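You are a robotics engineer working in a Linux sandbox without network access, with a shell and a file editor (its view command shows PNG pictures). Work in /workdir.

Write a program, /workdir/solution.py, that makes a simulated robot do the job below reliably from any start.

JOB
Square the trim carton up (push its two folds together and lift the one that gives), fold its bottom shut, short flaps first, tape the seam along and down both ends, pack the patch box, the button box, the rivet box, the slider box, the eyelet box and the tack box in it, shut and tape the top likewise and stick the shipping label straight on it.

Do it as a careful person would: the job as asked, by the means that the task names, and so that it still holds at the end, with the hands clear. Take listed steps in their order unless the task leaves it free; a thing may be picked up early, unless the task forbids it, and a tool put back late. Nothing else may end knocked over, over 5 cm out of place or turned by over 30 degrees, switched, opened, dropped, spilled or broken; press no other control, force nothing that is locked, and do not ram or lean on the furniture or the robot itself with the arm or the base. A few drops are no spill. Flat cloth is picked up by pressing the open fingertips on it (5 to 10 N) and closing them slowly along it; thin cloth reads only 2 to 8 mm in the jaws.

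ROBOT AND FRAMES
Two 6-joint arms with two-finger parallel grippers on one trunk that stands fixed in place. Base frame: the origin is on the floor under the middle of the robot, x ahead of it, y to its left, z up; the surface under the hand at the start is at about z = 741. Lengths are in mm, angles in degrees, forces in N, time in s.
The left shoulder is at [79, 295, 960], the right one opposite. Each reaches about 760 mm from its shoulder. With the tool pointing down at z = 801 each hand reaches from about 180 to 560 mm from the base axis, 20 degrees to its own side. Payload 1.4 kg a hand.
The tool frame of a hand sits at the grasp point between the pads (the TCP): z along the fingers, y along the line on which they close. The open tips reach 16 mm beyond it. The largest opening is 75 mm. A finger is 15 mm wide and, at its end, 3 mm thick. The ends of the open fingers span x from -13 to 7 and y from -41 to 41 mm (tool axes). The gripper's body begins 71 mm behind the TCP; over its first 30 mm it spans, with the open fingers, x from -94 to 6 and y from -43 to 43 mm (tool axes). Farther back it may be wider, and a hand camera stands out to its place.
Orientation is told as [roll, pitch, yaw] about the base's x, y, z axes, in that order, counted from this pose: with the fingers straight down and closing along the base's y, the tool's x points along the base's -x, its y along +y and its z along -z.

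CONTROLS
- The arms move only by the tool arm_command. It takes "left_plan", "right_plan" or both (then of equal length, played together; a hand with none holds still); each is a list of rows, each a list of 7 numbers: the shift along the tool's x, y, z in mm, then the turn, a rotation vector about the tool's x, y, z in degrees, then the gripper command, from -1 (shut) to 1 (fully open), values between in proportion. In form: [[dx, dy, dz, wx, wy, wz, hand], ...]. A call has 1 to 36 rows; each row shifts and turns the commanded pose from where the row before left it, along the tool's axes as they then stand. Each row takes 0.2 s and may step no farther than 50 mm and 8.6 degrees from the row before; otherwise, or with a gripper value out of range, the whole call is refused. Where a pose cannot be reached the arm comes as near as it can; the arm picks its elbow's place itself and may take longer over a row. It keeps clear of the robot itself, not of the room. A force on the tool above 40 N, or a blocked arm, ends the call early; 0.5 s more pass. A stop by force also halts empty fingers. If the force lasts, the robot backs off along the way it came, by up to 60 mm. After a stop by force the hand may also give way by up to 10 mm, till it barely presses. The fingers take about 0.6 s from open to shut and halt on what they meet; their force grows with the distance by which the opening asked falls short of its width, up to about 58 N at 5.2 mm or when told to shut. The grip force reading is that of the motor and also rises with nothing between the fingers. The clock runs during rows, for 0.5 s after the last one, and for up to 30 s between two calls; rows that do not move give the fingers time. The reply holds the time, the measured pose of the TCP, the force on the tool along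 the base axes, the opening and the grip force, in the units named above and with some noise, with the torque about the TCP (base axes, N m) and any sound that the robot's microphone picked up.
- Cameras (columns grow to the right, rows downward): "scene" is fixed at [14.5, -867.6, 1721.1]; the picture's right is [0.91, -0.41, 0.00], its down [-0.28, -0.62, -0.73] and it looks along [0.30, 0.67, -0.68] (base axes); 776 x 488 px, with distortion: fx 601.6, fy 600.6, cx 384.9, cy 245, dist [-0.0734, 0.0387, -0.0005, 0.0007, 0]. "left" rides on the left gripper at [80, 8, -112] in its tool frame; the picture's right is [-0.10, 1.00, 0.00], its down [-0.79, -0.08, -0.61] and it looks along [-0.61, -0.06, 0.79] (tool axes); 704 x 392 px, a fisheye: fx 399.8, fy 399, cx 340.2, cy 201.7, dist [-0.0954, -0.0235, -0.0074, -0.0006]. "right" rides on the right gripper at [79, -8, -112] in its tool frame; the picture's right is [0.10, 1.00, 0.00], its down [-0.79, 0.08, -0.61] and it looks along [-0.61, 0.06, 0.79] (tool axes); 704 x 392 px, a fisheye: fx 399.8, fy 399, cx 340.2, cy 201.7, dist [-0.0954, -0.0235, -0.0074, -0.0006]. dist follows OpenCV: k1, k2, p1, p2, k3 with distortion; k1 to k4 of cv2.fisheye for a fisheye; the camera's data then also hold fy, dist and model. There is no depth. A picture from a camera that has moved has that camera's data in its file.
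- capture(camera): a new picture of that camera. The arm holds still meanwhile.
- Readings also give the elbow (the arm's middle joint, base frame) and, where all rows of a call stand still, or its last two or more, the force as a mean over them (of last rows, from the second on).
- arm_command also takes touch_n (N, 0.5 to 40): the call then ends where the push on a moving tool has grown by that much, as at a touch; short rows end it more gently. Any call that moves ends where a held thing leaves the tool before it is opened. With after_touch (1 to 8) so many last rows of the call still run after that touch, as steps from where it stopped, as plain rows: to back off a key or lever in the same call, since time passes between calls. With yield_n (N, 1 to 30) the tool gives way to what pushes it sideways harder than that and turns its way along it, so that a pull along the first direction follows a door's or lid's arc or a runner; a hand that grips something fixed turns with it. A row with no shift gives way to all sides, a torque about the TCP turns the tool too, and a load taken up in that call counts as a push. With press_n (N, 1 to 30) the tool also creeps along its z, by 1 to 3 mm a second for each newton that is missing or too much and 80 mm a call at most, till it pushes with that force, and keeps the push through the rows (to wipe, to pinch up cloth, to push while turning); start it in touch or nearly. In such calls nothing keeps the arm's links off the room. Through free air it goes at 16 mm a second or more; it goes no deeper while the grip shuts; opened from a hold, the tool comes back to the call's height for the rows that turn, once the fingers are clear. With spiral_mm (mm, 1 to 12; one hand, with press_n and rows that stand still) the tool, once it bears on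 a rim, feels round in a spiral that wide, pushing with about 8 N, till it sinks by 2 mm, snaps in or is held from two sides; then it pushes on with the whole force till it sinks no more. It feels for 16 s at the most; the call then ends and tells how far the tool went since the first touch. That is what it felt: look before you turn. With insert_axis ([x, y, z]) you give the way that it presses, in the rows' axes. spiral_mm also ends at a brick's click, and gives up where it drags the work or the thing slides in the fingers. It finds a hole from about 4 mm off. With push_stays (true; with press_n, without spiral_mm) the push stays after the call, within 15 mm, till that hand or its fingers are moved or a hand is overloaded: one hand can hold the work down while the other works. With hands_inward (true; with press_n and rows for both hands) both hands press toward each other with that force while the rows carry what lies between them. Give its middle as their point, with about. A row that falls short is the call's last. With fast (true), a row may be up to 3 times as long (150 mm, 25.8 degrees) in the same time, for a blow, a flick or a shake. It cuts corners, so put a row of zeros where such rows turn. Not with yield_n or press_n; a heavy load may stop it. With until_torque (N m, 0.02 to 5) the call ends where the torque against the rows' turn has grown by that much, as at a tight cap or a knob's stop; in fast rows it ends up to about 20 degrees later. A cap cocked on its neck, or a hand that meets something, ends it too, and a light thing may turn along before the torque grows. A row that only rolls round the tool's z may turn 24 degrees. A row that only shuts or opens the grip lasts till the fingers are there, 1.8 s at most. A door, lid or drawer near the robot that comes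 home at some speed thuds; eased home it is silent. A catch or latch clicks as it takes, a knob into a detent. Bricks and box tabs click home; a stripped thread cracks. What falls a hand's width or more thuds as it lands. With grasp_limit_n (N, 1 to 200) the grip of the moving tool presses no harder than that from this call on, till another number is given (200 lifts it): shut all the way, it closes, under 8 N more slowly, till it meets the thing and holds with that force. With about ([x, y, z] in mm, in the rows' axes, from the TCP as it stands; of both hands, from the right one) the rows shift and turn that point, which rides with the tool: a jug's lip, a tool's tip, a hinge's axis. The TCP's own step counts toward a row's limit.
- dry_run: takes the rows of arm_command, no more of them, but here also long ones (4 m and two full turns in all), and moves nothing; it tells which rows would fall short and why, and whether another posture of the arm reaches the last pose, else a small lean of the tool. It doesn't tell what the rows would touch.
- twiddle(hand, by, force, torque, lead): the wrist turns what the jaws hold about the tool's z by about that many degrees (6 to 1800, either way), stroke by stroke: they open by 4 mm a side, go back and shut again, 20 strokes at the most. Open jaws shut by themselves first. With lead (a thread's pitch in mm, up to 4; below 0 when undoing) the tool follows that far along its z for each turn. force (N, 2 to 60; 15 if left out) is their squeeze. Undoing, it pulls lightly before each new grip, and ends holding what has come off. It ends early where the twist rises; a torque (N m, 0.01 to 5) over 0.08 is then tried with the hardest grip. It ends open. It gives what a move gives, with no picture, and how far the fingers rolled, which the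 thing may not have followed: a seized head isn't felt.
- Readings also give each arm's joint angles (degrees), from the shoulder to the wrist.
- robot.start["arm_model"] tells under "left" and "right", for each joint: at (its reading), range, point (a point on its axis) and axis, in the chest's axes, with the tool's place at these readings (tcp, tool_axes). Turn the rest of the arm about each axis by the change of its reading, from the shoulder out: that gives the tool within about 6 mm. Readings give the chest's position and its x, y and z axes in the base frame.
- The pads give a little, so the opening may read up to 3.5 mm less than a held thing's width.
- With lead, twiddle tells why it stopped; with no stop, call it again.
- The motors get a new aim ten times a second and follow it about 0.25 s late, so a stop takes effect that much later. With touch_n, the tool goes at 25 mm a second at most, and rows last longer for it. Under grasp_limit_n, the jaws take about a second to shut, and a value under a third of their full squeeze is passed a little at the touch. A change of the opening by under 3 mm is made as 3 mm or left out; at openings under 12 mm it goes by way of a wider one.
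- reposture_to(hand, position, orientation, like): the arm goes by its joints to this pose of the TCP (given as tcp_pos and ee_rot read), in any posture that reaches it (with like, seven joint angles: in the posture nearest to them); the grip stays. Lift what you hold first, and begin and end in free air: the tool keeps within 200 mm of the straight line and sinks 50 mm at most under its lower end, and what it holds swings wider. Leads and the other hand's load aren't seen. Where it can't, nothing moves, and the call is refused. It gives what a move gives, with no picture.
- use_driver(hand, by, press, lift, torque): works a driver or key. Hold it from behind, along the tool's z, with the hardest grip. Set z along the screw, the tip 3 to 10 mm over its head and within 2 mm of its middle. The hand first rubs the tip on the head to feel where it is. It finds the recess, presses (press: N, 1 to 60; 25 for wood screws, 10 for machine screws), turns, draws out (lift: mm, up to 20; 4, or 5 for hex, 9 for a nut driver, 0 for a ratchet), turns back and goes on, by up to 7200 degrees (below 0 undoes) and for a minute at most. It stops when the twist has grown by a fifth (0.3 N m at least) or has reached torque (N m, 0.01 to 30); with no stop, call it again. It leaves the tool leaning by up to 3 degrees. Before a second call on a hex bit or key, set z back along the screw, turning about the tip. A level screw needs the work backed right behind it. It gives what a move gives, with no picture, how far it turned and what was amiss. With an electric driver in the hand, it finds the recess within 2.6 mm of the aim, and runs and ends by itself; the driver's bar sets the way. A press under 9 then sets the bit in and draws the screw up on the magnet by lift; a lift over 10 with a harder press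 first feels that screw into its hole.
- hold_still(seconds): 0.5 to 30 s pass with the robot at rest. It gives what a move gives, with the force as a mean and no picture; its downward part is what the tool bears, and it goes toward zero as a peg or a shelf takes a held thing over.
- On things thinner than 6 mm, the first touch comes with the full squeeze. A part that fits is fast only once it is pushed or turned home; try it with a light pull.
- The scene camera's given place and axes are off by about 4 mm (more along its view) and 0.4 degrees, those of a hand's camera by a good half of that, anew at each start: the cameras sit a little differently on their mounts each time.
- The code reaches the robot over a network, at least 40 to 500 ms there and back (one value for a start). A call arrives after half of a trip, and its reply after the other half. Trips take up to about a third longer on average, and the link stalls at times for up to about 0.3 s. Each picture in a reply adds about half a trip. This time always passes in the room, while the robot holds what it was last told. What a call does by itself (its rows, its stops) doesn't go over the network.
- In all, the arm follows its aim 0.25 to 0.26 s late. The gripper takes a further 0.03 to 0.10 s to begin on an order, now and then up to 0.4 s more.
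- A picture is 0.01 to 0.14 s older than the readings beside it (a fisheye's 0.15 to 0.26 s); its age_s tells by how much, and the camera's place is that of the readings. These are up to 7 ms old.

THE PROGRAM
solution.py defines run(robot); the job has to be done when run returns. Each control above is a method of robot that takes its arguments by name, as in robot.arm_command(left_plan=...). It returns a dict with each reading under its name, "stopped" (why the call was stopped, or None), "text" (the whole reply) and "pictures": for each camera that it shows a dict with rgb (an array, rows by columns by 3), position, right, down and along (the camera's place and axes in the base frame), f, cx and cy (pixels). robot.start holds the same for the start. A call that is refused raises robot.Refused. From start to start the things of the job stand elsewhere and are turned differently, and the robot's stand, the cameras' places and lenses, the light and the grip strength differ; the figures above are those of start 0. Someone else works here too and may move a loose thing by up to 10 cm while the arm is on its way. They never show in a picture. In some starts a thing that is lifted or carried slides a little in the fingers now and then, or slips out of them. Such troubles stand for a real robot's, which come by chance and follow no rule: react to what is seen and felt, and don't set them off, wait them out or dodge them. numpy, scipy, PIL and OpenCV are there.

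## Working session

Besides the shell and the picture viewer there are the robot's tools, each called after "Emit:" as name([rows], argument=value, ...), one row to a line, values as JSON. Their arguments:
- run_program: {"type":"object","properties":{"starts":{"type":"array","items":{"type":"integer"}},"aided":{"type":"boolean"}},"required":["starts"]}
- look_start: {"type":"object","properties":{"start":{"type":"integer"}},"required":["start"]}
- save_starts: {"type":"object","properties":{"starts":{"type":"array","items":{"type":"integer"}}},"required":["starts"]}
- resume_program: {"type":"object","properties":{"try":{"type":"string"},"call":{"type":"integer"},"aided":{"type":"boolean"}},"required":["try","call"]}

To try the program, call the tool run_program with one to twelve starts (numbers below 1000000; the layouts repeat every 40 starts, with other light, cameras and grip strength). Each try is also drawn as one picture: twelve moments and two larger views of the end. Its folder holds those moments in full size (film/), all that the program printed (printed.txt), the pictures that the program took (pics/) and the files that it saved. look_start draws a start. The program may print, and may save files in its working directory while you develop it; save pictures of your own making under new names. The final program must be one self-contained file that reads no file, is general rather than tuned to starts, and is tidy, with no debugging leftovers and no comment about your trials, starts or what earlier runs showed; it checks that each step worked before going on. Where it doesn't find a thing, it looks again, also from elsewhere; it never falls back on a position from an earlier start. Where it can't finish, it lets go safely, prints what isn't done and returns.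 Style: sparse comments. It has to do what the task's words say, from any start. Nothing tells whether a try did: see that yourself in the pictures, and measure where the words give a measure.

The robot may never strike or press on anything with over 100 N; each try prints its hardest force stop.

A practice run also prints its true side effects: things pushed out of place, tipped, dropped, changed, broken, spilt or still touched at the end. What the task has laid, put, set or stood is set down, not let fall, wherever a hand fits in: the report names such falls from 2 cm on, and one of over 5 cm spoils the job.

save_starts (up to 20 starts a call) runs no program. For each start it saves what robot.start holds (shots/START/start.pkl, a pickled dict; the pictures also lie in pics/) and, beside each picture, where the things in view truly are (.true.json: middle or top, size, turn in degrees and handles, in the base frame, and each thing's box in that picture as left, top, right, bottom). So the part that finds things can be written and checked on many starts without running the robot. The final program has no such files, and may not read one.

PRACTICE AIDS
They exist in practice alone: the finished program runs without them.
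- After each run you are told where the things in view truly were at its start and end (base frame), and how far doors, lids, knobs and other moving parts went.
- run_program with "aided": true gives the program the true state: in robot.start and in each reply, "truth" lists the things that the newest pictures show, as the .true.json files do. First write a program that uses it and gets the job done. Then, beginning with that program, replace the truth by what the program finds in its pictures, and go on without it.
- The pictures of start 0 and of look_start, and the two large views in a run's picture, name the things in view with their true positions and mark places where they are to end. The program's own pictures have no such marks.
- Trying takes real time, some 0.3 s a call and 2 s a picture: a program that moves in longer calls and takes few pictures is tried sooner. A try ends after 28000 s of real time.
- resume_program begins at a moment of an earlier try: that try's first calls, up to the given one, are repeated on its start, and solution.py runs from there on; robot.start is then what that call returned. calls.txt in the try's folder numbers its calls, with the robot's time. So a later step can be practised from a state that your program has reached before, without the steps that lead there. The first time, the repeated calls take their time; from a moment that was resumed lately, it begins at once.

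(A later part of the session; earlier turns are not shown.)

View /workdir/tmp/m.png

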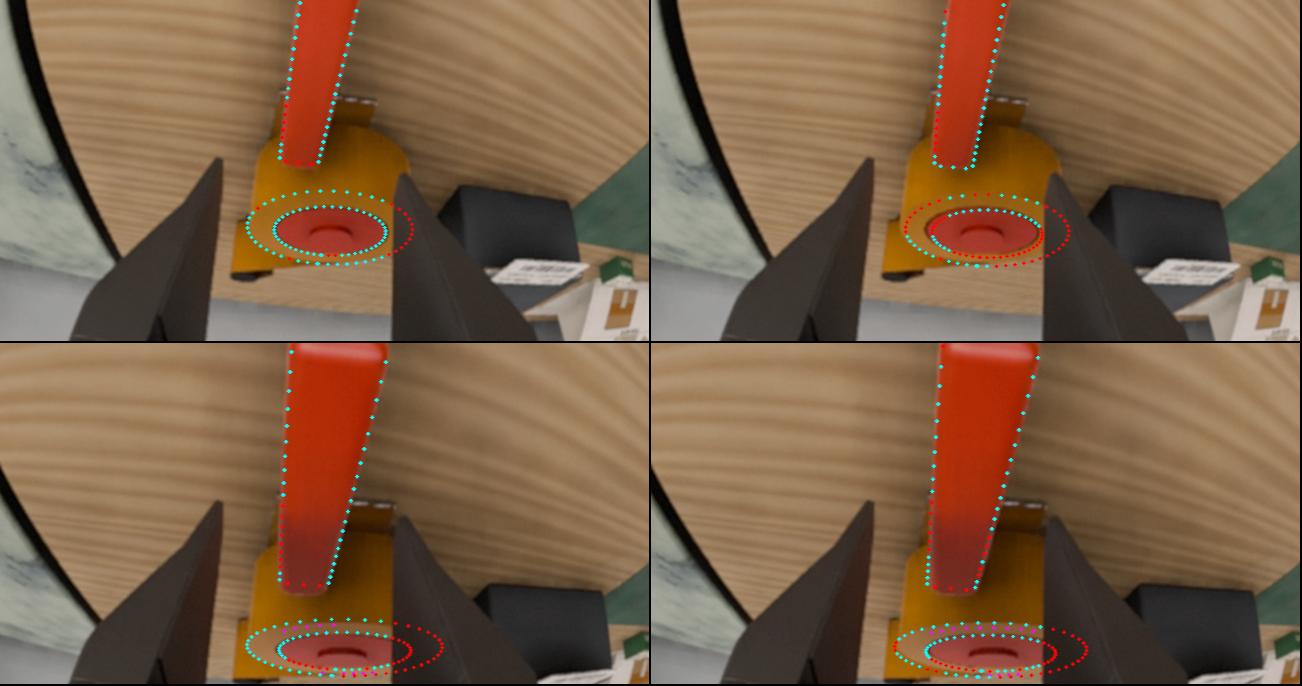

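```bash
cd /workdir && grep -h "gun NONE" runs/082_*/log.txt | awk '{print $NF}' | tr '\n' ' '; echo; sed -n '1,/== 1/p' runs/082_start15/log.txt | grep -v drag | cut -c1-170; sed -n '/#53 TROUB/,+14p' runs/082_start11/log.txt | cut -c1-170
```

```text
32,31,49 33,33,48 32,38,48 33,40,47 33,30,49 32,34,49 33,33,49 31,27,49 32,35,47 29,34,49 33,33,48 34,34,47 34,35,47 33,31,47 32,37,48 31,32,50 32,36,50 33,36,50 33,37,49 32,35,50 33,37,48 31,33,47 30,32,47 31,26,49 29,37,48 28,35,47 29,38,47 29,35,49 
#30 calibration: 4506 pairs, median miss 0.59 px
#30 survey
#30 leaflet 658,-103,741 -2
#30 patch box found 407,68,759 131 h36 e 1,0,1 0.8 tilt 0 sup 40,81,939 34,78,220 29,60,255 32,43,316
#30 button box found 362,295,758 76 h34 e 0,2,1 -0.5 tilt 0 sup 24,13,273
#30 rivet box found 550,279,756 -11 h30 e -3,0,1 -0.3 tilt 0 sup 21,34,376
#30 slider box found 355,182,756 82 h30 e 1,2,1 -0.7 tilt 0 sup 33,65,274
#30 eyelet box found 563,110,755 57 h28 e 0,4,1 1.4 tilt 0 sup 28,33,403
#30 tack box found 282,96,755 168 h28 e 3,-2,1 -0.1 tilt 0 sup 26,20,299
#30 found table 173 417 -862
     carton C 374,-226,747 yaw -6 up 0,-100,0 sh 2 fl 0,0,0,0|0,0,0,0 e 0,2,-1 0.8 sh 0 fl 0,0,0,0
     gun 357,-680,769 2 e 4,5,0 2.7 tilt 0
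     label 540,-508,815 -169 e -1,-5,0 1.3 tilt 0
     patch box 407,68,759 131 h36 e 1,0,1 0.8 tilt 0
     button box 362,295,758 76 h34 e 0,2,1 -0.5 tilt 0
     rivet box 550,279,756 -11 h30 e -3,0,1 -0.3 tilt 0
     slider box 355,182,756 82 h30 e 1,2,1 -0.7 tilt 0
     eyelet box 563,110,755 57 h28 e 0,4,1 1.4 tilt 0
     tack box 282,96,755 168 h28 e 3,-2,1 -0.1 tilt 0 sup 29,0,338
== 0 look the table over: call 30, t=47 (real 83)
#30 shift tack box left (1, -1, 0, 0) from [281.5  96.3] to [450. 360.] room 24
#33 tack box 284,95,759 168 h28 e 0,-1,5 -0.1 tilt 0 sup 23,73,52
#33 patch box 409,69,758 129 h36 e 0,-2,0 -0.6 tilt 0 sup 27,56,66
#37 tack box 285,95,758 168 h28 e 0,-1,4 -0.1 tilt 0 sup 24,89,53
#40 grasped tack box (1, -1, 0, 0) w 39.3
#46 tack box 453,359,756 150 h28 e 1,2,2 -0.1 tilt 0 sup 23,81,53
#46 shift slider box left (1, 1, 0, 0) from [355.  182.2] to [290. 360.] room 28
#48 slider box 355,182,757 83 h30 e 1,2,2 0.1 tilt 0 sup 24,93,50
#48 button box 363,297,757 76 h34 e 3,2,0 -1.3 tilt 0 sup 29,62,51
#50 slider box NONE sup 4,27,28
#50 TROUBLE the slider box is not where it was make_room:1963>clear_work_area:1958>shift_one:1944>pick:1875>grasp:1859>see_box:1843
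#55 watch C 372,-228,747 yaw -6 up 0,-100,0 sh 2 fl 0,0,0,0|0,0,0,0 e 0,0,-2 0.6 sh 0 fl 0,0,0,0 sup 32,0,60
#64 search slider box
#64 slider box found 313,95,756 89 h30 e -1,1,1 0.7 tilt 0 sup 27,68,58
#64 shift slider box left (1, -1, 0, 0) from [313.   95.3] to [270. 360.] room 28
#66 slider box 314,95,757 88 h30 e -1,0,2 0.0 tilt 0 sup 23,96,50
#66 patch box 409,69,758 129 h36 e 0,-2,0 -0.6 tilt 0 sup 30,77,38
#68 slider box 314,95,757 89 h30 e -1,0,2 0.8 tilt 0 sup 22,93,51
#71 grasped slider box (1, -1, 0, 0) w 41.4
#77 slider box 268,361,757 -136 h30 e 2,0,2 -0.8 tilt 0 sup 25,96,51
#77 shift button box left (1, 1, 0, 0) from [362.6 297. ] to [370. 340.] room 34
#79 button box 362,296,757 76 h34 e 1,3,0 -0.5 tilt 0 sup 21,91,49
#79 slider box 268,361,757 -136 h30 e 2,0,2 -0.8 tilt 0 sup 16,61,43
#83 button box 362,296,758 77 h34 e 1,3,1 -0.3 tilt 0 sup 22,89,50
#86 grasped button box (1, 1, 0, 0) w 44.6
#92 button box 372,342,757 30 h34 e 0,2,0 0.0 tilt 0 sup 22,90,49
#92 shift patch box left (1, -1, 0, 0) from [409.2  68.5] to [550. 360.] room 12
#94 patch box 408,67,758 130 h36 e 0,0,0 0.1 tilt 0 sup 26,85,49
#98 patch box 409,66,758 130 h36 e -1,0,0 0.1 tilt 0 sup 26,81,50
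#101 grasped patch box (1, -1, 0, 0) w 49.2
#107 patch box 551,358,756 -75 h36 e -2,-3,-2 -0.0 tilt 0 sup 21,87,49
#107 shift eyelet box left (0, 1, 15, 0) from [563. 110.] to [430. 300.] room 8
#109 eyelet box 565,109,754 56 h28 e 0,2,0 0.4 tilt 0 sup 25,77,57
#113 eyelet box 567,109,752 57 h28 e 1,0,-2 1.3 tilt 0 sup 23,80,55
#116 grasped eyelet box (0, 1, 15, 0) w 54.1
#122 eyelet box 430,301,755 15 h28 e -1,0,1 1.9 tilt 0 sup 22,47,57
#122 flat carton from [ 372.5 -228.   746.8] -6 to [400.  -95.  746.8] 0 room 23
== 1 make room for the carton: call 122, t=226 (real 170)
#53 TROUBLE a held thing slipped out of the fingers make_room:1963>clear_work_area:1958>shift_one:1944>pick:1877>go:410>play:388
#58 watch C 378,-114,747 yaw -14 up 0,-100,0 sh 2 fl 0,0,0,0|0,0,0,0 e -2,-1,-1 0.5 sh 0 fl 0,0,0,0 sup 35,0,69
#67 search slider box
#67 slider box found 378,199,756 25 h30 e 0,0,1 0.2 tilt 0 sup 25,79,114
#67 shift slider box left (1, 1, 0, 0) from [378.5 199. ] to [310. 460.] room 28
#69 slider box 379,200,755 25 h30 e 0,1,0 0.2 tilt 0 sup 28,94,50
#73 slider box 379,201,755 25 h30 e 1,2,0 0.2 tilt 0 sup 27,95,51
#76 grasped slider box (1, 1, 0, 0) w 41.4
#82 slider box 309,459,756 15 h30 e 0,-1,1 0.1 tilt 0 sup 29,97,51
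#82 shift button box left (1, 1, 0, 0) from [501.7 173.7] to [510. 400.] room 19
#84 button box 505,173,751 -14 h34 e 2,0,-6 0.1 tilt 0 sup 26,91,49
#84 patch box 486,306,759 155 h36 e 1,2,1 -0.4 tilt 0 sup 30,69,34
#88 button box 504,174,753 -15 h34 e 1,0,-4 -0.6 tilt 0 sup 28,92,50
#91 grasped button box (1, 1, 0, 0) w 44.5
#97 button box 512,401,751 92 h34 e 1,0,-6 -0.5 tilt 0 sup 25,91,49
```

```bash
cd /workdir && sed -i 's/sure(shape, \[view\], 0.18, 0.55, 0.1)/sure(shape, [view], 0.18, 0.12, 0.1)/' src/d_see.py && cat > sm.sh <<'EOF'
#!/bin/bash
# sm.sh run [starts]: trouble lines
for d in runs/$1_start${2:-*}; do echo "-- ${d#runs/}: $(grep '^== ' $d/log.txt | tail -1 | cut -c1-60)"; grep -E "STOP|FAILED|SHORT|KEY|TROUBLE|CRASH|WARN" $d/log.txt | grep -v "heard snap$" | grep -v "heard rip, snap$" | sed 's/; the commanded pose.*//; s/(the readings are.*//; s/:[0-9]*>/>/g' | cut -c1-${W:-170} | head -${N:-12}; done
EOF
NOMOCK=1 python3 mk.py t1.py
```

```text
(no output)
```

Emit:
run_program(starts=[7,11,15,16,17,19], aided=true)

```text
start 7: the program ran to its end; ended at 909 s after 444 calls; force stops 0; side effects: none; picture: runs/083_start7/film.png
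truly, at the start (base frame, mm): trim carton middle [406.0, -35.0, 743.0], turned -93.0 degrees; patch box middle [633.0, 15.0, 759.0], turned -124.0 degrees; trim carton inside top [361.0, -33.0, 829.0], turned -93.0 degrees; button box middle [359.0, 185.0, 757.0], turned 148.0 degrees; rivet box middle [633.0, 206.0, 755.0], turned -108.0 degrees; slider box middle [594.0, 301.0, 755.0], turned -48.0 degrees; eyelet box middle [635.0, -131.0, 754.0], turned 81.0 degrees; tack box middle [361.0, 346.0, 754.0], turned 72.0 degrees; shipping label middle [516.0, -414.0, 815.0], turned -85.0 degrees; trim carton front bottom flap middle [312.0, -30.0, 743.0], turned to 0.0 degrees (shut 90.0, open 0.0); trim carton left bottom flap middle [318.0, 5.0, 750.0], turned to 0.0 degrees (shut 90.0, open 0.0); trim carton left wall middle [408.0, 1.0, 750.0], turned to 2.0 degrees (shut 90.0, open 0.0); trim carton back bottom flap middle [305.0, -200.0, 753.0], turned to 0.0 degrees (shut 90.0, open 0.0); trim carton back wall middle [398.0, -204.0, 753.0], turned to 178.0 degrees (shut 90.0, open 0.0); trim carton right bottom flap middle [307.0, -235.0, 746.0], turned to -0.0 degrees (shut 90.0, open 0.0); trim carton right wall middle [397.0, -240.0, 746.0], turned to 2.0 degrees (shut 90.0, open 0.0)
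truly, at the end (base frame, mm): trim carton middle [471.0, 12.0, 793.0], turned -105.0 degrees; patch box middle [420.0, 24.0, 763.0], turned 74.0 degrees; rivet box middle [420.0, 26.0, 796.0], turned -105.0 degrees; slider box middle [356.0, 42.0, 794.0], turned -104.0 degrees; eyelet box middle [635.0, -131.0, 754.0], turned 81.0 degrees; tack box middle [361.0, 346.0, 754.0], turned 72.0 degrees; shipping label middle [516.0, -414.0, 815.0], turned -85.0 degrees; trim carton back top flap middle [302.0, 51.0, 887.0], turned to 0.1 degrees (shut 90.0, open 0.0); trim carton right top flap middle [355.0, -87.0, 883.0], turned to -1.4 degrees (shut 90.0, open 0.0); trim carton left top flap middle [418.0, 149.0, 883.0], turned to 0.4 degrees (shut 90.0, open 0.0); trim carton front top flap middle [471.0, 12.0, 887.0], turned to 0.7 degrees (shut 90.0, open 0.0); trim carton back wall middle [302.0, 51.0, 793.0], turned to 92.3 degrees (shut 90.0, open 0.0); trim carton right wall middle [355.0, -86.0, 793.0], turned to 87.7 degrees (shut 90.0, open 0.0); trim carton left wall middle [418.0, 149.0, 793.0], turned to 87.7 degrees (shut 90.0, open 0.0); trim carton left bottom flap middle [408.0, 107.0, 749.0], turned to 92.6 degrees (shut 90.0, open 0.0); trim carton back bottom flap middle [344.0, 40.0, 743.0], turned to 90.4 degrees (shut 90.0, open 0.0)
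truly, parts that move: trim carton front bottom flap turns from 90 (shut) to 0 (open) degrees: 0 at the start, -1.2 to 90.4 on the way, 90.3 at the end; trim carton left bottom flap turns from 90 (shut) to 0 (open) degrees: 0 at the start, 0 to 164.5 on the way, 92.6 at the end; trim carton left wall turns from 90 (shut) to 0 (open) degrees: 2 at the start, 2 to 135 on the way, 87.7 at the end; trim carton back bottom flap turns from 90 (shut) to 0 (open) degrees: 0 at the start, -2.1 to 90.5 on the way, 90.4 at the end; trim carton back wall turns from 90 (shut) to 0 (open) degrees: 178 at the start, 45 to 178 on the way, 92.3 at the end; trim carton right bottom flap turns from 90 (shut) to 0 (open) degrees: -0 at the start, -0 to 163.5 on the way, 96 at the end; trim carton right wall turns from 90 (shut) to 0 (open) degrees: 2 at the start, 2 to 135 on the way, 87.7 at the end; trim carton front top flap turns from 90 (shut) to 0 (open) degrees: 0 at the start, 0 to 2 on the way, 0.7 at the end

start 11: the program ran to its end; ended at 1403 s after 751 calls; force stops 0; side effects: none; picture: runs/083_start11/film.png
truly, at the start (base frame, mm): trim carton middle [402.0, -32.0, 743.0], turned -105.0 degrees; patch box middle [488.0, 307.0, 758.0], turned -25.0 degrees; trim carton inside top [359.0, -20.0, 829.0], turned -105.0 degrees; button box middle [503.0, 174.0, 757.0], turned 166.0 degrees; rivet box middle [293.0, 221.0, 755.0], turned 5.0 degrees; slider box middle [390.0, 196.0, 755.0], turned 25.0 degrees; eyelet box middle [403.0, 330.0, 754.0], turned 102.0 degrees; tack box middle [289.0, 366.0, 754.0], turned 159.0 degrees; shipping label middle [449.0, -405.0, 815.0], turned -88.0 degrees; trim carton front bottom flap middle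 [312.0, -7.0, 743.0], turned to 0.0 degrees (shut 90.0, open 0.0); trim carton left bottom flap middle [324.0, 25.0, 750.0], turned to 0.0 degrees (shut 90.0, open 0.0); trim carton back bottom flap middle [268.0, -172.0, 753.0], turned to 0.0 degrees (shut 90.0, open 0.0); trim carton left wall middle [411.0, 2.0, 750.0], turned to 2.0 degrees (shut 90.0, open 0.0); trim carton right bottom flap middle [262.0, -206.0, 746.0], turned to -0.0 degrees (shut 90.0, open 0.0); trim carton back wall middle [358.0, -196.0, 753.0], turned to 178.0 degrees (shut 90.0, open 0.0); trim carton right wall middle [349.0, -230.0, 746.0], turned to 2.0 degrees (shut 90.0, open 0.0)
truly, at the end (base frame, mm): shipping label middle [424.0, -406.0, 740.0], turned -87.0 degrees; trim carton right top flap middle [402.0, -76.0, 835.0], turned to 96.9 degrees (shut 90.0, open 0.0); trim carton back top flap middle [378.0, 7.0, 844.0], turned to 90.4 degrees (shut 90.0, open 0.0); trim carton left top flap middle [440.0, 77.0, 837.0], turned to 94.4 degrees (shut 90.0, open 0.0); trim carton right wall middle [394.0, -118.0, 793.0], turned to 87.7 degrees (shut 90.0, open 0.0); trim carton back wall middle [336.0, 17.0, 793.0], turned to 92.3 degrees (shut 90.0, open 0.0); trim carton front top flap middle [464.0, -6.0, 844.0], turned to 90.1 degrees (shut 90.0, open 0.0); trim carton left wall middle [448.0, 120.0, 793.0], turned to 87.7 degrees (shut 90.0, open 0.0)
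truly, parts that move: trim carton front bottom flap turns from 90 (shut) to 0 (open) degrees: 0 at the start, -1.2 to 90.4 on the way, 90 at the end; trim carton left bottom flap turns from 90 (shut) to 0 (open) degrees: 0 at the start, 0 to 163.8 on the way, 90.5 at the end; trim carton back bottom flap turns from 90 (shut) to 0 (open) degrees: 0 at the start, 0 to 90.5 on the way, 90 at the end; trim carton left wall turns from 90 (shut) to 0 (open) degrees: 2 at the start, 2 to 135 on the way, 87.7 at the end; trim carton right bottom flap turns from 90 (shut) to 0 (open) degrees: -0 at the start, -0 to 161.9 on the way, 93.7 at the end; trim carton back wall turns from 90 (shut) to 0 (open) degrees: 178 at the start, 45 to 178 on the way, 92.3 at the end; trim carton right wall turns from 90 (shut) to 0 (open) degrees: 2 at the start, 2 to 135 on the way, 87.7 at the end; trim carton front top flap turns from 90 (shut) to 0 (open) degrees: 0 at the start, 0 to 90.4 on the way, 90.1 at the end

start 15: the program ran to its end; ended at 407 s after 208 calls; force stops 0; side effects: none; picture: runs/083_start15/film.png
truly, at the start (base frame, mm): trim carton middle [383.0, -143.0, 743.0], turned -97.0 degrees; patch box middle [408.0, 67.0, 758.0], turned 130.0 degrees; trim carton inside top [338.0, -138.0, 829.0], turned -97.0 degrees; button box middle [364.0, 294.0, 757.0], turned -103.0 degrees; rivet box middle [553.0, 278.0, 755.0], turned 169.0 degrees; slider box middle [357.0, 181.0, 755.0], turned -97.0 degrees; eyelet box middle [567.0, 108.0, 754.0], turned 56.0 degrees; tack box middle [284.0, 94.0, 754.0], turned 168.0 degrees; shipping label middle [540.0, -513.0, 815.0], turned -80.0 degrees; trim carton left bottom flap middle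 [297.0, -98.0, 750.0], turned to 0.0 degrees (shut 90.0, open 0.0); trim carton front bottom flap middle [289.0, -132.0, 743.0], turned to 0.0 degrees (shut 90.0, open 0.0); trim carton left wall middle [387.0, -108.0, 750.0], turned to 2.0 degrees (shut 90.0, open 0.0); trim carton back bottom flap middle [270.0, -301.0, 753.0], turned to 0.0 degrees (shut 90.0, open 0.0); trim carton left top flap middle [476.0, -118.0, 750.0], turned to 0.0 degrees (shut 90.0, open 0.0); trim carton back wall middle [363.0, -312.0, 753.0], turned to 178.0 degrees (shut 90.0, open 0.0); trim carton front top flap middle [476.0, -154.0, 743.0], turned to 0.0 degrees (shut 90.0, open 0.0)
truly, at the end (base frame, mm): trim carton middle [383.0, -143.0, 743.0], turned -97.0 degrees; patch box middle [271.0, 300.0, 758.0], turned -135.0 degrees; trim carton inside top [338.0, -138.0, 829.0], turned -97.0 degrees; button box middle [353.0, 358.0, 757.0], turned -105.0 degrees; rivet box middle [553.0, 278.0, 755.0], turned 169.0 degrees; slider box middle [441.0, 302.0, 768.0], turned 91.0 degrees; eyelet box middle [567.0, 108.0, 754.0], turned 56.0 degrees; tack box middle [458.0, 364.0, 754.0], turned -43.0 degrees; shipping label middle [540.0, -513.0, 815.0], turned -80.0 degrees; red tape gun middle [381.0, -668.0, 769.0], turned -1.0 degrees; folded small jeans middle [303.0, 778.0, 779.0], turned -179.0 degrees; folded small jeans middle [309.0, 769.0, 753.0], turned 179.0 degrees; barb box middle [458.0, 735.0, 753.0], turned -94.0 degrees; trim carton right bottom flap middle [270.0, -337.0, 746.0], turned to -0.0 degrees (shut 90.0, open 0.0); trim carton right wall middle [359.0, -347.0, 746.0], turned to 2.0 degrees (shut 90.0, open 0.0); tag box middle [458.0, 830.0, 753.0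], turned -85.0 degrees
truly, parts that move: trim carton left bottom flap turns from 90 (shut) to 0 (open) degrees: 0 at the start, 0 to 0 on the way, 0 at the end; trim carton front bottom flap turns from 90 (shut) to 0 (open) degrees: 0 at the start, 0 to 0 on the way, 0 at the end; trim carton left wall turns from 90 (shut) to 0 (open) degrees: 2 at the start, 2 to 2 on the way, 2 at the end; trim carton back bottom flap turns from 90 (shut) to 0 (open) degrees: 0 at the start, 0 to 0 on the way, 0 at the end; trim carton left top flap turns from 90 (shut) to 0 (open) degrees: 0 at the start, 0 to 0 on the way, 0 at the end; trim carton back wall turns from 90 (shut) to 0 (open) degrees: 178 at the start, 178 to 178 on the way, 178 at the end; trim carton front top flap turns from 90 (shut) to 0 (open) degrees: 0 at the start, 0 to 0 on the way, 0 at the end; trim carton back top flap turns from 90 (shut) to 0 (open) degrees: 0 at the start, 0 to 0 on the way, 0 at the end

start 16: the program ran to its end; ended at 1501 s after 784 calls; force stops 0; side effects: none; picture: runs/083_start16/film.png
truly, at the start (base frame, mm): trim carton middle [473.0, -79.0, 743.0], turned -96.0 degrees; patch box middle [466.0, 305.0, 758.0], turned 75.0 degrees; trim carton inside top [429.0, -74.0, 829.0], turned -96.0 degrees; button box middle [418.0, 174.0, 757.0], turned 18.0 degrees; rivet box middle [643.0, 286.0, 755.0], turned 24.0 degrees; slider box middle [363.0, 290.0, 755.0], turned 139.0 degrees; eyelet box middle [525.0, 117.0, 754.0], turned -33.0 degrees; tack box middle [300.0, 173.0, 754.0], turned -152.0 degrees; shipping label middle [483.0, -465.0, 815.0], turned -88.0 degrees; trim carton front bottom flap middle [380.0, -69.0, 743.0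], turned to 0.0 degrees (shut 90.0, open 0.0); trim carton left bottom flap middle [387.0, -34.0, 750.0], turned to 0.0 degrees (shut 90.0, open 0.0); trim carton back bottom flap middle [362.0, -238.0, 753.0], turned to 0.0 degrees (shut 90.0, open 0.0); trim carton left wall middle [477.0, -44.0, 750.0], turned to 2.0 degrees (shut 90.0, open 0.0); trim carton back wall middle [455.0, -248.0, 753.0], turned to 178.0 degrees (shut 90.0, open 0.0); trim carton left top flap middle [566.0, -53.0, 750.0], turned to 0.0 degrees (shut 90.0, open 0.0); trim carton front top flap middle [566.0, -89.0, 743.0], turned to 0.0 degrees (shut 90.0, open 0.0)
truly, at the end (base frame, mm): trim carton middle [507.0, -17.0, 793.0], turned -103.0 degrees; shipping label middle [378.0, 10.0, 846.0], turned -13.0 degrees; trim carton right top flap middle [403.0, -77.0, 836.0], turned to 95.7 degrees (shut 90.0, open 0.0); trim carton back top flap middle [379.0, 6.0, 844.0], turned to 90.3 degrees (shut 90.0, open 0.0); trim carton left top flap middle [441.0, 76.0, 838.0], turned to 92.7 degrees (shut 90.0, open 0.0); trim carton right wall middle [394.0, -119.0, 793.0], turned to 87.8 degrees (shut 90.0, open 0.0); trim carton back wall middle [337.0, 16.0, 793.0], turned to 92.2 degrees (shut 90.0, open 0.0); trim carton front top flap middle [465.0, -7.0, 844.0], turned to 90.2 degrees (shut 90.0, open 0.0); trim carton left wall middle [449.0, 118.0, 793.0], turned to 87.8 degrees (shut 90.0, open 0.0); trim carton front bottom flap middle [465.0, -7.0, 743.0], turned to 90.0 degrees (shut 90.0, open 0.0)
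truly, parts that move: trim carton front bottom flap turns from 90 (shut) to 0 (open) degrees: 0 at the start, -1 to 90.4 on the way, 90 at the end; trim carton left bottom flap turns from 90 (shut) to 0 (open) degrees: 0 at the start, 0 to 163.9 on the way, 91.4 at the end; trim carton back bottom flap turns from 90 (shut) to 0 (open) degrees: 0 at the start, 0 to 90.5 on the way, 90 at the end; trim carton left wall turns from 90 (shut) to 0 (open) degrees: 2 at the start, 2 to 135 on the way, 87.8 at the end; trim carton back wall turns from 90 (shut) to 0 (open) degrees: 178 at the start, 45 to 178 on the way, 92.2 at the end; trim carton left top flap turns from 90 (shut) to 0 (open) degrees: 0 at the start, 0 to 160.6 on the way, 92.7 at the end; trim carton front top flap turns from 90 (shut) to 0 (open) degrees: 0 at the start, -5.9 to 90.3 on the way, 90.2 at the end; trim carton back top flap turns from 90 (shut) to 0 (open) degrees: 0 at the start, -1 to 90.4 on the way, 90.3 at the end

start 17: the program ran to its end; ended at 1325 s after 707 calls; force stops 0; side effects: none; picture: runs/083_start17/film.png
truly, at the start (base frame, mm): trim carton middle [509.0, -104.0, 743.0], turned -123.0 degrees; patch box middle [380.0, 255.0, 758.0], turned -159.0 degrees; trim carton inside top [471.0, -80.0, 829.0], turned -123.0 degrees; button box middle [561.0, 365.0, 757.0], turned -151.0 degrees; rivet box middle [478.0, 339.0, 755.0], turned -78.0 degrees; slider box middle [577.0, 179.0, 755.0], turned 23.0 degrees; eyelet box middle [429.0, 156.0, 754.0], turned 123.0 degrees; tack box middle [681.0, 181.0, 754.0], turned -18.0 degrees; shipping label middle [671.0, -459.0, 815.0], turned -118.0 degrees; trim carton back bottom flap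 middle [338.0, -196.0, 753.0], turned to 0.0 degrees (shut 90.0, open 0.0); trim carton right bottom flap middle [322.0, -227.0, 746.0], turned to -0.0 degrees (shut 90.0, open 0.0); trim carton front bottom flap middle [430.0, -53.0, 743.0], turned to 0.0 degrees (shut 90.0, open 0.0); trim carton back wall middle [416.0, -247.0, 753.0], turned to 178.0 degrees (shut 90.0, open 0.0); trim carton left bottom flap middle [452.0, -26.0, 750.0], turned to 0.0 degrees (shut 90.0, open 0.0); trim carton right wall middle [397.0, -276.0, 746.0], turned to 2.0 degrees (shut 90.0, open 0.0); trim carton left wall middle [528.0, -75.0, 750.0], turned to 2.0 degrees (shut 90.0, open 0.0)
truly, at the end (base frame, mm): trim carton middle [505.0, -16.0, 793.0], turned -104.0 degrees; shipping label middle [374.0, 9.0, 846.0], turned -13.0 degrees; trim carton right top flap middle [399.0, -75.0, 835.0], turned to 97.0 degrees (shut 90.0, open 0.0); trim carton back top flap middle [377.0, 9.0, 844.0], turned to 90.3 degrees (shut 90.0, open 0.0); trim carton left top flap middle [440.0, 77.0, 837.0], turned to 93.6 degrees (shut 90.0, open 0.0); trim carton right wall middle [391.0, -117.0, 793.0], turned to 87.7 degrees (shut 90.0, open 0.0); trim carton back wall middle [335.0, 19.0, 793.0], turned to 92.3 degrees (shut 90.0, open 0.0); trim carton left wall middle [449.0, 120.0, 793.0], turned to 87.7 degrees (shut 90.0, open 0.0); trim carton front top flap middle [463.0, -6.0, 844.0], turned to 90.2 degrees (shut 90.0, open 0.0); trim carton front bottom flap middle [463.0, -6.0, 743.0], turned to 90.0 degrees (shut 90.0, open 0.0)
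truly, parts that move: trim carton back bottom flap turns from 90 (shut) to 0 (open) degrees: 0 at the start, 0 to 90.5 on the way, 90 at the end; trim carton right bottom flap turns from 90 (shut) to 0 (open) degrees: -0 at the start, -0 to 160.2 on the way, 93.6 at the end; trim carton front bottom flap turns from 90 (shut) to 0 (open) degrees: 0 at the start, -0.5 to 90.5 on the way, 90 at the end; trim carton back wall turns from 90 (shut) to 0 (open) degrees: 178 at the start, 45 to 178 on the way, 92.3 at the end; trim carton left bottom flap turns from 90 (shut) to 0 (open) degrees: 0 at the start, 0 to 168.9 on the way, 95 at the end; trim carton right wall turns from 90 (shut) to 0 (open) degrees: 2 at the start, 2 to 135 on the way, 87.7 at the end; trim carton left wall turns from 90 (shut) to 0 (open) degrees: 2 at the start, 2 to 135 on the way, 87.7 at the end; trim carton front top flap turns from 90 (shut) to 0 (open) degrees: 0 at the start, 0 to 90.4 on the way, 90.2 at the end

start 19: the program ran to its end; ended at 1278 s after 684 calls; force stops 0; side effects: none; picture: runs/083_start19/film.png
truly, at the start (base frame, mm): trim carton middle [455.0, -101.0, 743.0], turned -101.0 degrees; patch box middle [493.0, 251.0, 758.0], turned 92.0 degrees; trim carton inside top [411.0, -92.0, 829.0], turned -101.0 degrees; button box middle [356.0, 304.0, 757.0], turned -99.0 degrees; rivet box middle [489.0, 162.0, 755.0], turned -69.0 degrees; slider box middle [597.0, 190.0, 755.0], turned -92.0 degrees; eyelet box middle [284.0, 147.0, 754.0], turned 89.0 degrees; tack box middle [393.0, 214.0, 754.0], turned 10.0 degrees; shipping label middle [580.0, -399.0, 815.0], turned -77.0 degrees; trim carton front bottom flap middle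 [363.0, -83.0, 743.0], turned to 0.0 degrees (shut 90.0, open 0.0); trim carton left bottom flap middle [373.0, -50.0, 750.0], turned to 0.0 degrees (shut 90.0, open 0.0); trim carton back bottom flap middle [332.0, -250.0, 753.0], turned to 0.0 degrees (shut 90.0, open 0.0); trim carton left wall middle [461.0, -66.0, 750.0], turned to 2.0 degrees (shut 90.0, open 0.0); trim carton back wall middle [424.0, -268.0, 753.0], turned to 178.0 degrees (shut 90.0, open 0.0); trim carton front top flap middle [547.0, -118.0, 743.0], turned to 0.0 degrees (shut 90.0, open 0.0); trim carton left top flap middle [550.0, -82.0, 750.0], turned to 0.0 degrees (shut 90.0, open 0.0)
truly, at the end (base frame, mm): trim carton middle [509.0, -15.0, 793.0], turned -104.0 degrees; shipping label middle [380.0, 11.0, 847.0], turned -15.0 degrees; trim carton right top flap middle [404.0, -73.0, 836.0], turned to 95.6 degrees (shut 90.0, open 0.0); trim carton back top flap middle [381.0, 10.0, 844.0], turned to 90.3 degrees (shut 90.0, open 0.0); trim carton left top flap middle [445.0, 79.0, 838.0], turned to 92.8 degrees (shut 90.0, open 0.0); trim carton right wall middle [395.0, -115.0, 793.0], turned to 87.7 degrees (shut 90.0, open 0.0); trim carton back wall middle [339.0, 21.0, 793.0], turned to 92.3 degrees (shut 90.0, open 0.0); trim carton front top flap middle [467.0, -5.0, 844.0], turned to 90.2 degrees (shut 90.0, open 0.0); trim carton left wall middle [454.0, 121.0, 793.0], turned to 87.7 degrees (shut 90.0, open 0.0); trim carton front bottom flap middle [467.0, -5.0, 743.0], turned to 90.0 degrees (shut 90.0, open 0.0)
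truly, parts that move: trim carton front bottom flap turns from 90 (shut) to 0 (open) degrees: 0 at the start, -0.8 to 90.4 on the way, 90 at the end; trim carton left bottom flap turns from 90 (shut) to 0 (open) degrees: 0 at the start, 0 to 163.2 on the way, 91 at the end; trim carton back bottom flap turns from 90 (shut) to 0 (open) degrees: 0 at the start, 0 to 90.5 on the way, 90 at the end; trim carton left wall turns from 90 (shut) to 0 (open) degrees: 2 at the start, 2 to 135 on the way, 87.7 at the end; trim carton back wall turns from 90 (shut) to 0 (open) degrees: 178 at the start, 45 to 178 on the way, 92.3 at the end; trim carton front top flap turns from 90 (shut) to 0 (open) degrees: 0 at the start, 0 to 90.4 on the way, 90.2 at the end; trim carton left top flap turns from 90 (shut) to 0 (open) degrees: 0 at the start, 0 to 160.3 on the way, 92.8 at the end; trim carton back top flap turns from 90 (shut) to 0 (open) degrees: 0 at the start, -0.7 to 90.4 on the way, 90.3 at the end
```

```bash
cd /workdir; W=200 ./sm.sh 083
```

```text
-- 083_start11: == 18 put the tape gun back: call 626, t=1136 (real 22)
  STOP #388 stopped in row 3 (left hand): the held thing left the tool
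#388 TROUBLE a held thing slipped out of the fingers pack>pick>go>play:388
  SHORT #525 left  row 1 (row 1: the arm can't take that pose from this posture; short by 0.0 mm and 3.0 degrees)
#527 WARN drift left [ 0.7  4.4 -6.5  3.8  1.3 -1.6]
  KEY #595 heard snap, rip
#663 TROUBLE the label is not where it was lay_label>take_label:2033 sup 13,51,225
#687 TROUBLE the label is not where it was lay_label>take_label:2033 sup 11,49,228
#692 WARN drift right [-0.  -0.6 -0.2  1.6 -0.3 -0.7]
#702 TROUBLE the label is not where it was lay_label>take_label:2033 sup 9,45,121
#717 TROUBLE the label is not where it was lay_label>take_label:2033 sup 9,46,122
#732 TROUBLE the label is not where it was lay_label>take_label:2033 sup 8,46,120
#747 TROUBLE the label is not where it was lay_label>take_label:2033 sup 8,61,43
-- 083_start15: == 0 look the table over: call 30, t=47 (real 120)
#51 TROUBLE the slider box is not where it was make_room>clear_work_area>shift_one>pick>grasp>see_box:1843
#109 TROUBLE the slider box is not where it was make_room>clear_work_area>shift_one>pick>grasp>see_box:1843
#123 WARN drift right [ 0.1  0.7 -1.9  1.   0.3 -0.3]
#124 TROUBLE the slider box is not where it was make_room>clear_work_area>shift_one>pick>grasp>see_box:1843
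#147 TROUBLE the slider box is not where it was make_room>clear_work_area>shift_one>pick>grasp>see_box:1843
#162 TROUBLE the slider box lies otherwise than planned for make_room>clear_work_area>shift_one>pick>grasp:1863
#185 TROUBLE the slider box is not where it was make_room>clear_work_area>shift_one>pick>grasp>see_box:1843
#208 TROUBLE the slider box is not where it was make_room>clear_work_area>shift_one>pick>grasp>see_box:1843
FAILED #208 make room for the carton: the slider box is not where it was
-- 083_start16: == 20 press the label down: call 778, t=1489 (real 53)
#250 TROUBLE a long flap springs back fold_long_flaps:1689
#298 TROUBLE a long flap springs back fold_long_flaps:1689
  KEY #693 heard snap, rip
#724 WARN drift right [ 0.   1.1 -2.3  1.3 -0.4 -0.1]
-- 083_start17: == 20 press the label down: call 701, t=1313 (real 60)
  STOP #194 stopped in row 1 (right hand): the held thing left the tool
#200 WARN drift left [ 1.3  1.2 -0.8  1.3  2.2  1.1]
#368 TROUBLE the button box is not where it was pack>shift_one>pick>grasp>see_box:1843
  KEY #610 heard snap, rip
-- 083_start19: == 20 press the label down: call 678, t=1266 (real 58)
  KEY #595 heard snap, rip
#627 WARN drift right [ 0.1  0.8 -1.9  1.2  0.3 -0.4]
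-- 083_start7: == 12 pack the slider box: call 426, t=887 (real 66)
#426 TROUBLE the eyelet box cannot be reached pack:1980
#429 TROUBLE the eyelet box cannot be reached pack:1980
#432 TROUBLE the eyelet box cannot be reached pack:1980
#435 TROUBLE the eyelet box cannot be reached pack:1980
#438 TROUBLE the eyelet box cannot be reached pack:1980
#441 TROUBLE the eyelet box cannot be reached pack:1980
#444 TROUBLE the eyelet box cannot be reached pack:1980
FAILED #444 pack the eyelet box: the eyelet box cannot be reached
```

```bash
cd /workdir && sed -n '/#46 shift/,$p' runs/083_start15/log.txt | cut -c1-150 | head -60; cd tmp; ls ../runs/083_start15/*.pkl | sed 's/.*see_//' | tr '\n' ' '
```

```text
#46 shift slider box left (1, 1, 0, 0) from [355. 182.] to [290. 360.] room 28
#48 slider box 355,183,756 83 h30 e 2,2,1 0.1 tilt 0 sup 25,92,50
#48 button box 362,297,758 76 h34 e 3,2,1 -0.5 tilt 0 sup 30,62,51
#51 slider box NONE sup -11,-100,5
#51 TROUBLE the slider box is not where it was make_room:1963>clear_work_area:1958>shift_one:1944>pick:1875>grasp:1859>see_box:1843
#56 watch C 373,-229,747 yaw -6 up 0,-100,0 sh 2 fl 0,0,0,0|0,0,0,0 e 0,-1,-2 0.7 sh 0 fl 0,0,0,0 sup 32,0,60
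#65 search slider box
#65 slider box found 433,230,756 88 h30 e -1,3,1 0.1 tilt 0 sup 27,63,128
#65 shift button box left (1, 1, 0, 0) from [362.5 297.1] to [350. 360.] room 36
#67 button box 362,296,757 76 h34 e 1,2,0 -0.5 tilt 0 sup 23,91,49
#67 slider box 436,231,752 89 h30 e 1,0,-3 0.9 tilt 0 sup 22,76,46
#69 button box 362,296,758 76 h34 e 1,2,1 -0.5 tilt 0 sup 22,91,50
#72 grasped button box (1, 1, 0, 0) w 44.4
#78 button box 351,360,757 74 h34 e 1,3,0 -0.6 tilt 0 sup 20,93,50
#78 shift patch box left (1, -1, 0, 0) from [407.2  68.4] to [270. 300.] room 31
#80 patch box 408,67,758 130 h36 e 0,0,0 0.2 tilt 0 sup 26,85,49
#84 patch box 409,67,759 130 h36 e 0,0,1 0.2 tilt 0 sup 27,82,50
#87 grasped patch box (1, -1, 0, 0) w 49.0
#93 patch box 269,301,760 -135 h36 e 1,-2,2 0.0 tilt 0 sup 23,86,49
#93 shift slider box left (1, 1, 0, 0) from [436.1 230.7] to [430. 300.] room 28
#95 slider box 434,231,756 89 h30 e 1,2,1 1.0 tilt 0 sup 23,95,50
#95 rivet box 550,279,756 -11 h30 e -3,1,1 0.4 tilt 0 sup 16,59,33
#95 tack box 452,361,753 -45 h28 e -3,0,-1 0.8 tilt 0 sup 13,37,68
#98 slider box 434,231,756 88 h30 e 1,2,1 0.2 tilt 0 sup 23,95,51
#101 grasped slider box (1, 1, 0, 0) w 41.4
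#107 slider box 446,284,746 -177 h30 e -4,18,-22 -87.9 tilt 29 sup 13,61,48
#107 shift slider box left (1, -1, 0, 0) from [446.1 283.8] to [530. 360.] room 12
#109 slider box NONE sup 5,65,53
#109 TROUBLE the slider box is not where it was make_room:1963>clear_work_area:1958>shift_one:1944>pick:1875>grasp:1859>see_box:1843
#112 watch C 373,-228,747 yaw -6 up 0,-100,0 sh 2 fl 0,0,0,0|0,0,0,0 e 0,0,-2 0.5 sh 0 fl 0,0,0,0 sup 32,0,60
#121 search slider box
#121 slider box found 260,-712,756 179 h30 e 155,1018,-12 87.5 tilt 29 sup 29,39,35
#121 shift slider box right (0, -1, 0, 0) from [ 260. -712.] to [370. 100.] room 15
#123 WARN drift right [ 0.1  0.7 -1.9  1.   0.3 -0.3]
#124 slider box NONE sup 7,55,42
#124 TROUBLE the slider box is not where it was make_room:1963>clear_work_area:1958>shift_one:1944>pick:1875>grasp:1859>see_box:1843
#127 watch C 371,-229,747 yaw -6 up 0,-100,0 sh 2 fl 0,0,0,0|0,0,0,0 e -2,-1,-2 0.2 sh 0 fl 0,0,0,0 sup 32,0,60
#136 search slider box
#145 search slider box sup 30,52,28
#145 slider box found 265,-704,756 2 h30 e -205,-1001,-12 -89.4 tilt 29 sup 18,38,49
#145 shift slider box right (1, 1, 0, 0) from [ 264.8 -704.3] to [370. 100.] room 15
#147 slider box NONE sup 7,34,46
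#147 TROUBLE the slider box is not where it was make_room:1963>clear_work_area:1958>shift_one:1944>pick:1875>grasp:1859>see_box:1843
#150 watch C 372,-228,747 yaw -6 up 0,-100,0 sh 2 fl 0,0,0,0|0,0,0,0 e -1,-1,-2 0.5 sh 0 fl 0,0,0,0 sup 31,0,59
#159 search slider box
#159 slider box found 263,-715,756 170 h30 e 0,1032,-12 79.1 tilt 29 sup 32,59,35
#159 shift slider box right (0, -1, 0, 0) from [ 262.8 -715. ] to [370. 100.] room 15
#162 slider box 260,-694,748 180 h42 e 181,996,-20 89.0 tilt 29 sup 12,53,42
#162 TROUBLE the slider box lies otherwise than planned for make_room:1963>clear_work_area:1958>shift_one:1944>pick:1875>grasp:1863
#165 watch C 372,-228,747 yaw -6 up 0,-100,0 sh 2 fl 0,0,0,0|0,0,0,0 e -1,0,-2 0.3 sh 0 fl 0,0,0,0 sup 31,0,61
#174 search slider box
#183 search slider box sup 29,48,28
#183 slider box found 265,-704,756 2 h30 e -210,-1000,-12 -89.1 tilt 29 sup 20,37,49
#183 shift slider box right (1, 1, 0, 0) from [ 264.9 -704. ] to [370. 100.] room 15
#185 slider box NONE sup 5,35,45
#185 TROUBLE the slider box is not where it was make_room:1963>clear_work_area:1958>shift_one:1944>pick:1875>grasp:1859>see_box:1843
#188 watch C 372,-229,747 yaw -6 up 0,-100,0 sh 2 fl 0,0,0,0|0,0,0,0 e -1,-1,-2 0.3 sh 0 fl 0,0,0,0 sup 33,0,59
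#197 search slider box
#206 search slider box sup 33,52,23
#206 slider box found 265,-704,756 1 h30 e -198,-1002,-12 -89.7 tilt 29 sup 18,38,49
030_survey.pkl 033_box.pkl 037_box.pkl 046_box.pkl 048_box.pkl 051_box.pkl 056_carton.pkl 065_search.pkl 067_box.pkl 069_box.pkl 078_box.pkl 080_box.pkl 084_box.pkl 093_box.pkl 095_box.pkl 098_box.pkl 107_box.pkl 109_box.pkl 112_carton.pkl 121_search.pkl 124_box.pkl 127_carton.pkl 136_search.pkl 145_search.pkl 147_box.pkl 150_carton.pkl 159_search.pkl 162_box.pkl 165_carton.pkl 174_search.pkl 183_search.pkl 185_box.pkl 188_carton.pkl 197_search.pkl 206_search.pkl 208_box.pkl 
```

```bash
cd /workdir && sed -n '/== 18/,$p' runs/083_start11/log.txt | cut -c1-170 | head -40; sed -n '/== 5/,/== 6/p' runs/083_start16/log.txt | grep -v "fold [0-9]"| cut -c1-170;  sed -n '/== 0/,/== 1/p' runs/083_start7/log.txt | grep -E "shift|flat"| cut -c1-170
```

```text
== 18 put the tape gun back: call 626, t=1136 (real 22)
#626 clamp [15.  3.] ((-1, 0), (-1, 40))
#626 clamp [28. 25.] ((-1, 50), (-1, -45))
#629 carry | l 475,33,819 F -6,-6,2 | r 352,-107,812 F 6,7,2
#630 carry | l 500,38,815 F -7,-7,-1 | r 353,-78,810 F 7,7,-2
#634 watch C 422,-24,794 yaw 37 up 0,0,100 sh 93 fl 90,95,90,99|90,102,90,101 e 0,0,1 -0.7 sh 1 fl 0,1,0,2 sup 43,0,65
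#634 clamp [21. 21.] ((-1, 0), (-1, 30))
#637 carry | l 387,109,821 F 2,-7,2 | r 449,-138,813 F -3,7,3
#638 carry | l 451,128,812 F -2,-11,-3 | r 399,-125,808 F 5,12,-5
#642 watch C 419,-1,794 yaw -13 up 0,0,100 sh 94 fl 90,95,90,99|90,102,90,101 e -2,-2,1 0.1 sh 2 fl 0,1,0,2 sup 38,0,82
#645 label NONE sup 2,36,43
#654 search label
#663 search label sup 6,40,126
#663 TROUBLE the label is not where it was lay_label:2069>take_label:2033 sup 13,51,225
#666 watch C 419,0,794 yaw -13 up 0,0,100 sh 94 fl 90,95,90,99|90,102,90,101 e -2,-2,1 0.3 sh 2 fl 0,1,0,2 sup 36,0,82
#669 label NONE sup 1,39,49
#678 search label
#687 search label sup 6,40,127
#687 TROUBLE the label is not where it was lay_label:2069>take_label:2033 sup 11,49,228
#690 watch C 420,0,794 yaw -13 up 0,0,100 sh 94 fl 90,95,90,99|90,102,90,101 e -1,-1,1 0.0 sh 2 fl 0,1,0,2 sup 37,0,82
#692 WARN drift right [-0.  -0.6 -0.2  1.6 -0.3 -0.7]
#693 label NONE sup -5,37,50
#702 search label
#702 TROUBLE the label is not where it was lay_label:2069>take_label:2033 sup 9,45,121
#705 watch C 420,-2,794 yaw -13 up 0,0,100 sh 94 fl 90,95,90,99|90,102,90,101 e -1,-3,1 0.0 sh 2 fl 0,1,0,2 sup 38,0,82
#708 label NONE sup 0,36,48
#717 search label
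#717 TROUBLE the label is not where it was lay_label:2069>take_label:2033 sup 9,46,122
#720 watch C 420,-2,794 yaw -13 up 0,0,100 sh 94 fl 90,95,90,99|90,102,90,101 e -1,-3,1 0.1 sh 2 fl 0,1,0,2 sup 37,0,82
#723 label NONE sup 2,42,56
#732 search label
#732 TROUBLE the label is not where it was lay_label:2069>take_label:2033 sup 8,46,120
#735 watch C 420,-1,794 yaw -13 up 0,0,100 sh 94 fl 90,95,90,99|90,102,90,101 e -1,-2,1 0.1 sh 2 fl 0,1,0,2 sup 37,0,82
#738 label NONE sup -2,36,46
#747 search label
#747 TROUBLE the label is not where it was lay_label:2069>take_label:2033 sup 8,61,43
#750 watch C 420,-2,794 yaw -13 up 0,0,100 sh 94 fl 90,95,90,99|90,102,90,101 e -1,-3,1 0.1 sh 2 fl 0,1,0,2 sup 37,0,82
#751 TROUBLE a pose is out of reach lay_label:2069>take_label:2027>travel:475
FAILED #751 lay the label on: a pose is out of reach
== 5 fold the short bottom flaps: call 214, t=388 (real 64)
#224 watch C 413,-52,878 yaw 52 up 0,0,100 sh 87 fl 1,103,0,105|0,0,0,0 e 2,-1,0 -0.0 sh -0 fl 1,5,0,6 sup 23,0,76
#225 at the flaps
#250 watch C 394,-66,878 yaw 52 up 0,0,100 sh 89 fl 20,103,53,105|0,0,0,0 e 1,-1,0 -0.4 sh 1 fl 0,8,0,7 sup 24,-1,165
#250 TROUBLE a long flap springs back fold_long_flaps:1689
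#256 watch C 394,-66,878 yaw 52 up 0,0,100 sh 89 fl 20,103,52,105|0,0,0,0 e 0,-1,0 -0.3 sh 1 fl 0,8,-1,7 sup 25,-1,166
#256 clamp [31. 16.] ((1, 20), (1, 60))
#259 carry | l 302,13,896 F 8,-6,0 | r 503,-144,897 F -5,7,0
#260 carry | l 313,18,881 F 11,-6,-2 | r 516,-136,873 F -6,7,0
#264 watch C 404,-96,878 yaw 68 up 0,0,100 sh 88 fl 21,103,47,105|0,0,0,0 e 3,1,0 -0.5 sh 0 fl 1,8,1,7 sup 27,0,64
#264 clamp [ 31. -99.] ((1, 20), None)
#264 clamp [36. 35.] ((-1, 35), (-1, -20))
#267 carry | l 455,7,898 F -5,-7,1 | r 370,-158,896 F 5,9,0
#268 carry | l 476,24,884 F -6,-7,0 | r 363,-124,881 F 7,11,-3
#272 watch C 417,-52,878 yaw 53 up 0,0,100 sh 88 fl 19,103,48,105|0,0,0,0 e 2,-1,0 -0.3 sh 0 fl -1,8,2,7 sup 22,-1,74
#273 at the flaps
#298 watch C 401,-75,878 yaw 46 up 0,0,100 sh 88 fl 19,103,52,105|0,0,0,0 e 1,-1,0 -0.4 sh 0 fl -1,8,-1,7 sup 25,-2,169
#298 TROUBLE a long flap springs back fold_long_flaps:1689
#304 watch C 400,-76,878 yaw 46 up 0,0,100 sh 89 fl 19,103,52,105|0,0,0,0 e 0,-2,0 -0.8 sh 1 fl -1,8,-1,7 sup 25,-2,168
#304 clamp [30. 16.] ((1, 20), (1, 60))
#307 carry | l 312,13,896 F 6,-5,1 | r 503,-156,897 F -6,8,0
#308 carry | l 315,18,882 F 9,-6,-1 | r 518,-137,876 F -8,6,0
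#315 watch C 403,-94,878 yaw 68 up 0,0,100 sh 89 fl 21,103,48,105|0,0,0,0 e 1,-1,0 -2.2 sh 1 fl 1,8,2,7 sup 10,-7,65 21,0,143
#315 clamp [ 31. -99.] ((1, 20), None)
#315 clamp [36. 35.] ((-1, 35), (-1, -20))
#318 carry | l 452,10,897 F -4,-7,1 | r 368,-156,896 F 4,9,0
#319 carry | l 476,24,883 F -6,-7,0 | r 363,-124,880 F 6,10,-2
#323 watch C 419,-54,878 yaw 52 up 0,0,100 sh 91 fl 20,103,47,105|0,0,0,0 e 2,-1,0 -0.3 sh 0 fl 0,8,1,7 sup 24,-2,73
#324 at the flaps
#349 watch C 413,-63,878 yaw 54 up 0,0,100 sh 89 fl 50,103,54,105|0,0,0,0 e 1,-1,0 -0.5 sh 1 fl 0,8,0,7 sup 24,0,151
== 6 fold the long bottom flaps: call 349, t=652 (real 295)
#30 shift button box left (1, -1, 0, 0) from [358.5 186. ] to [410. 440.] room 36
#44 shift patch box left (0, 1, 35, 0) from [628.   14.5] to [450. 300.] room 33
#59 shift patch box left (1, 1, 0, 0) from [452.8 297.6] to [470. 360.] room 32
#73 shift rivet box left (0, 1, 25, 0) from [628.7 208.8] to [310. 460.] room 23
#88 flat carton from [ 402.5 -118.8  746.8] -2 to [ 385.  -110.   746.8] 0 room 24
```

```bash
cd /workdir/tmp && cat > v9.py <<'EOF'
from lib import *
ims=[]
for n in sys.argv[1:]:
    n,kind,*sel=n.split('/'); k,vs,a=load(path(n,kind)); ims+= [vs[int(i)].rgb for i in sel[0].split(',')] if sel else [v.rgb for v in vs[-2:]]
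save('m.png',[i[:330,30:680] for i in ims],2,0.8)
EOF
python3 v9.py 083:15:098/box 083:15:107/box 083:15:109/box 083:15:121/search/0 083:11:645/label 083:11:654/search/0; sed -n '/#225 at the/,/#250/p' ../runs/083_start16/log.txt | cut -c1-100 | tr '\n' ';'
```

```text
#225 at the flaps;#226 fold 0 extra 1.0;#227 fold 10 extra 0.7;#228 fold 20 extra 1.1;#229 fold 30 extra 1.3;#230 fold 45 extra 0.0;#231 fold 60 extra 0.0;#232 fold 75 extra 0.0;#233 fold 90 extra 0.0;#235 fold 0 extra 0.0;#236 fold 10 extra 0.0;#237 fold 20 extra 0.5;#238 fold 30 extra 0.7;#239 fold 45 extra 0.2;#240 fold 60 extra 0.6;#241 fold 75 extra 2.0;#242 fold 90 extra 3.0;#250 watch C 394,-66,878 yaw 52 up 0,0,100 sh 89 fl 20,103,53,105|0,0,0,0 e 1,-1,0 -0.4 sh 1 fl 0,8,;
```

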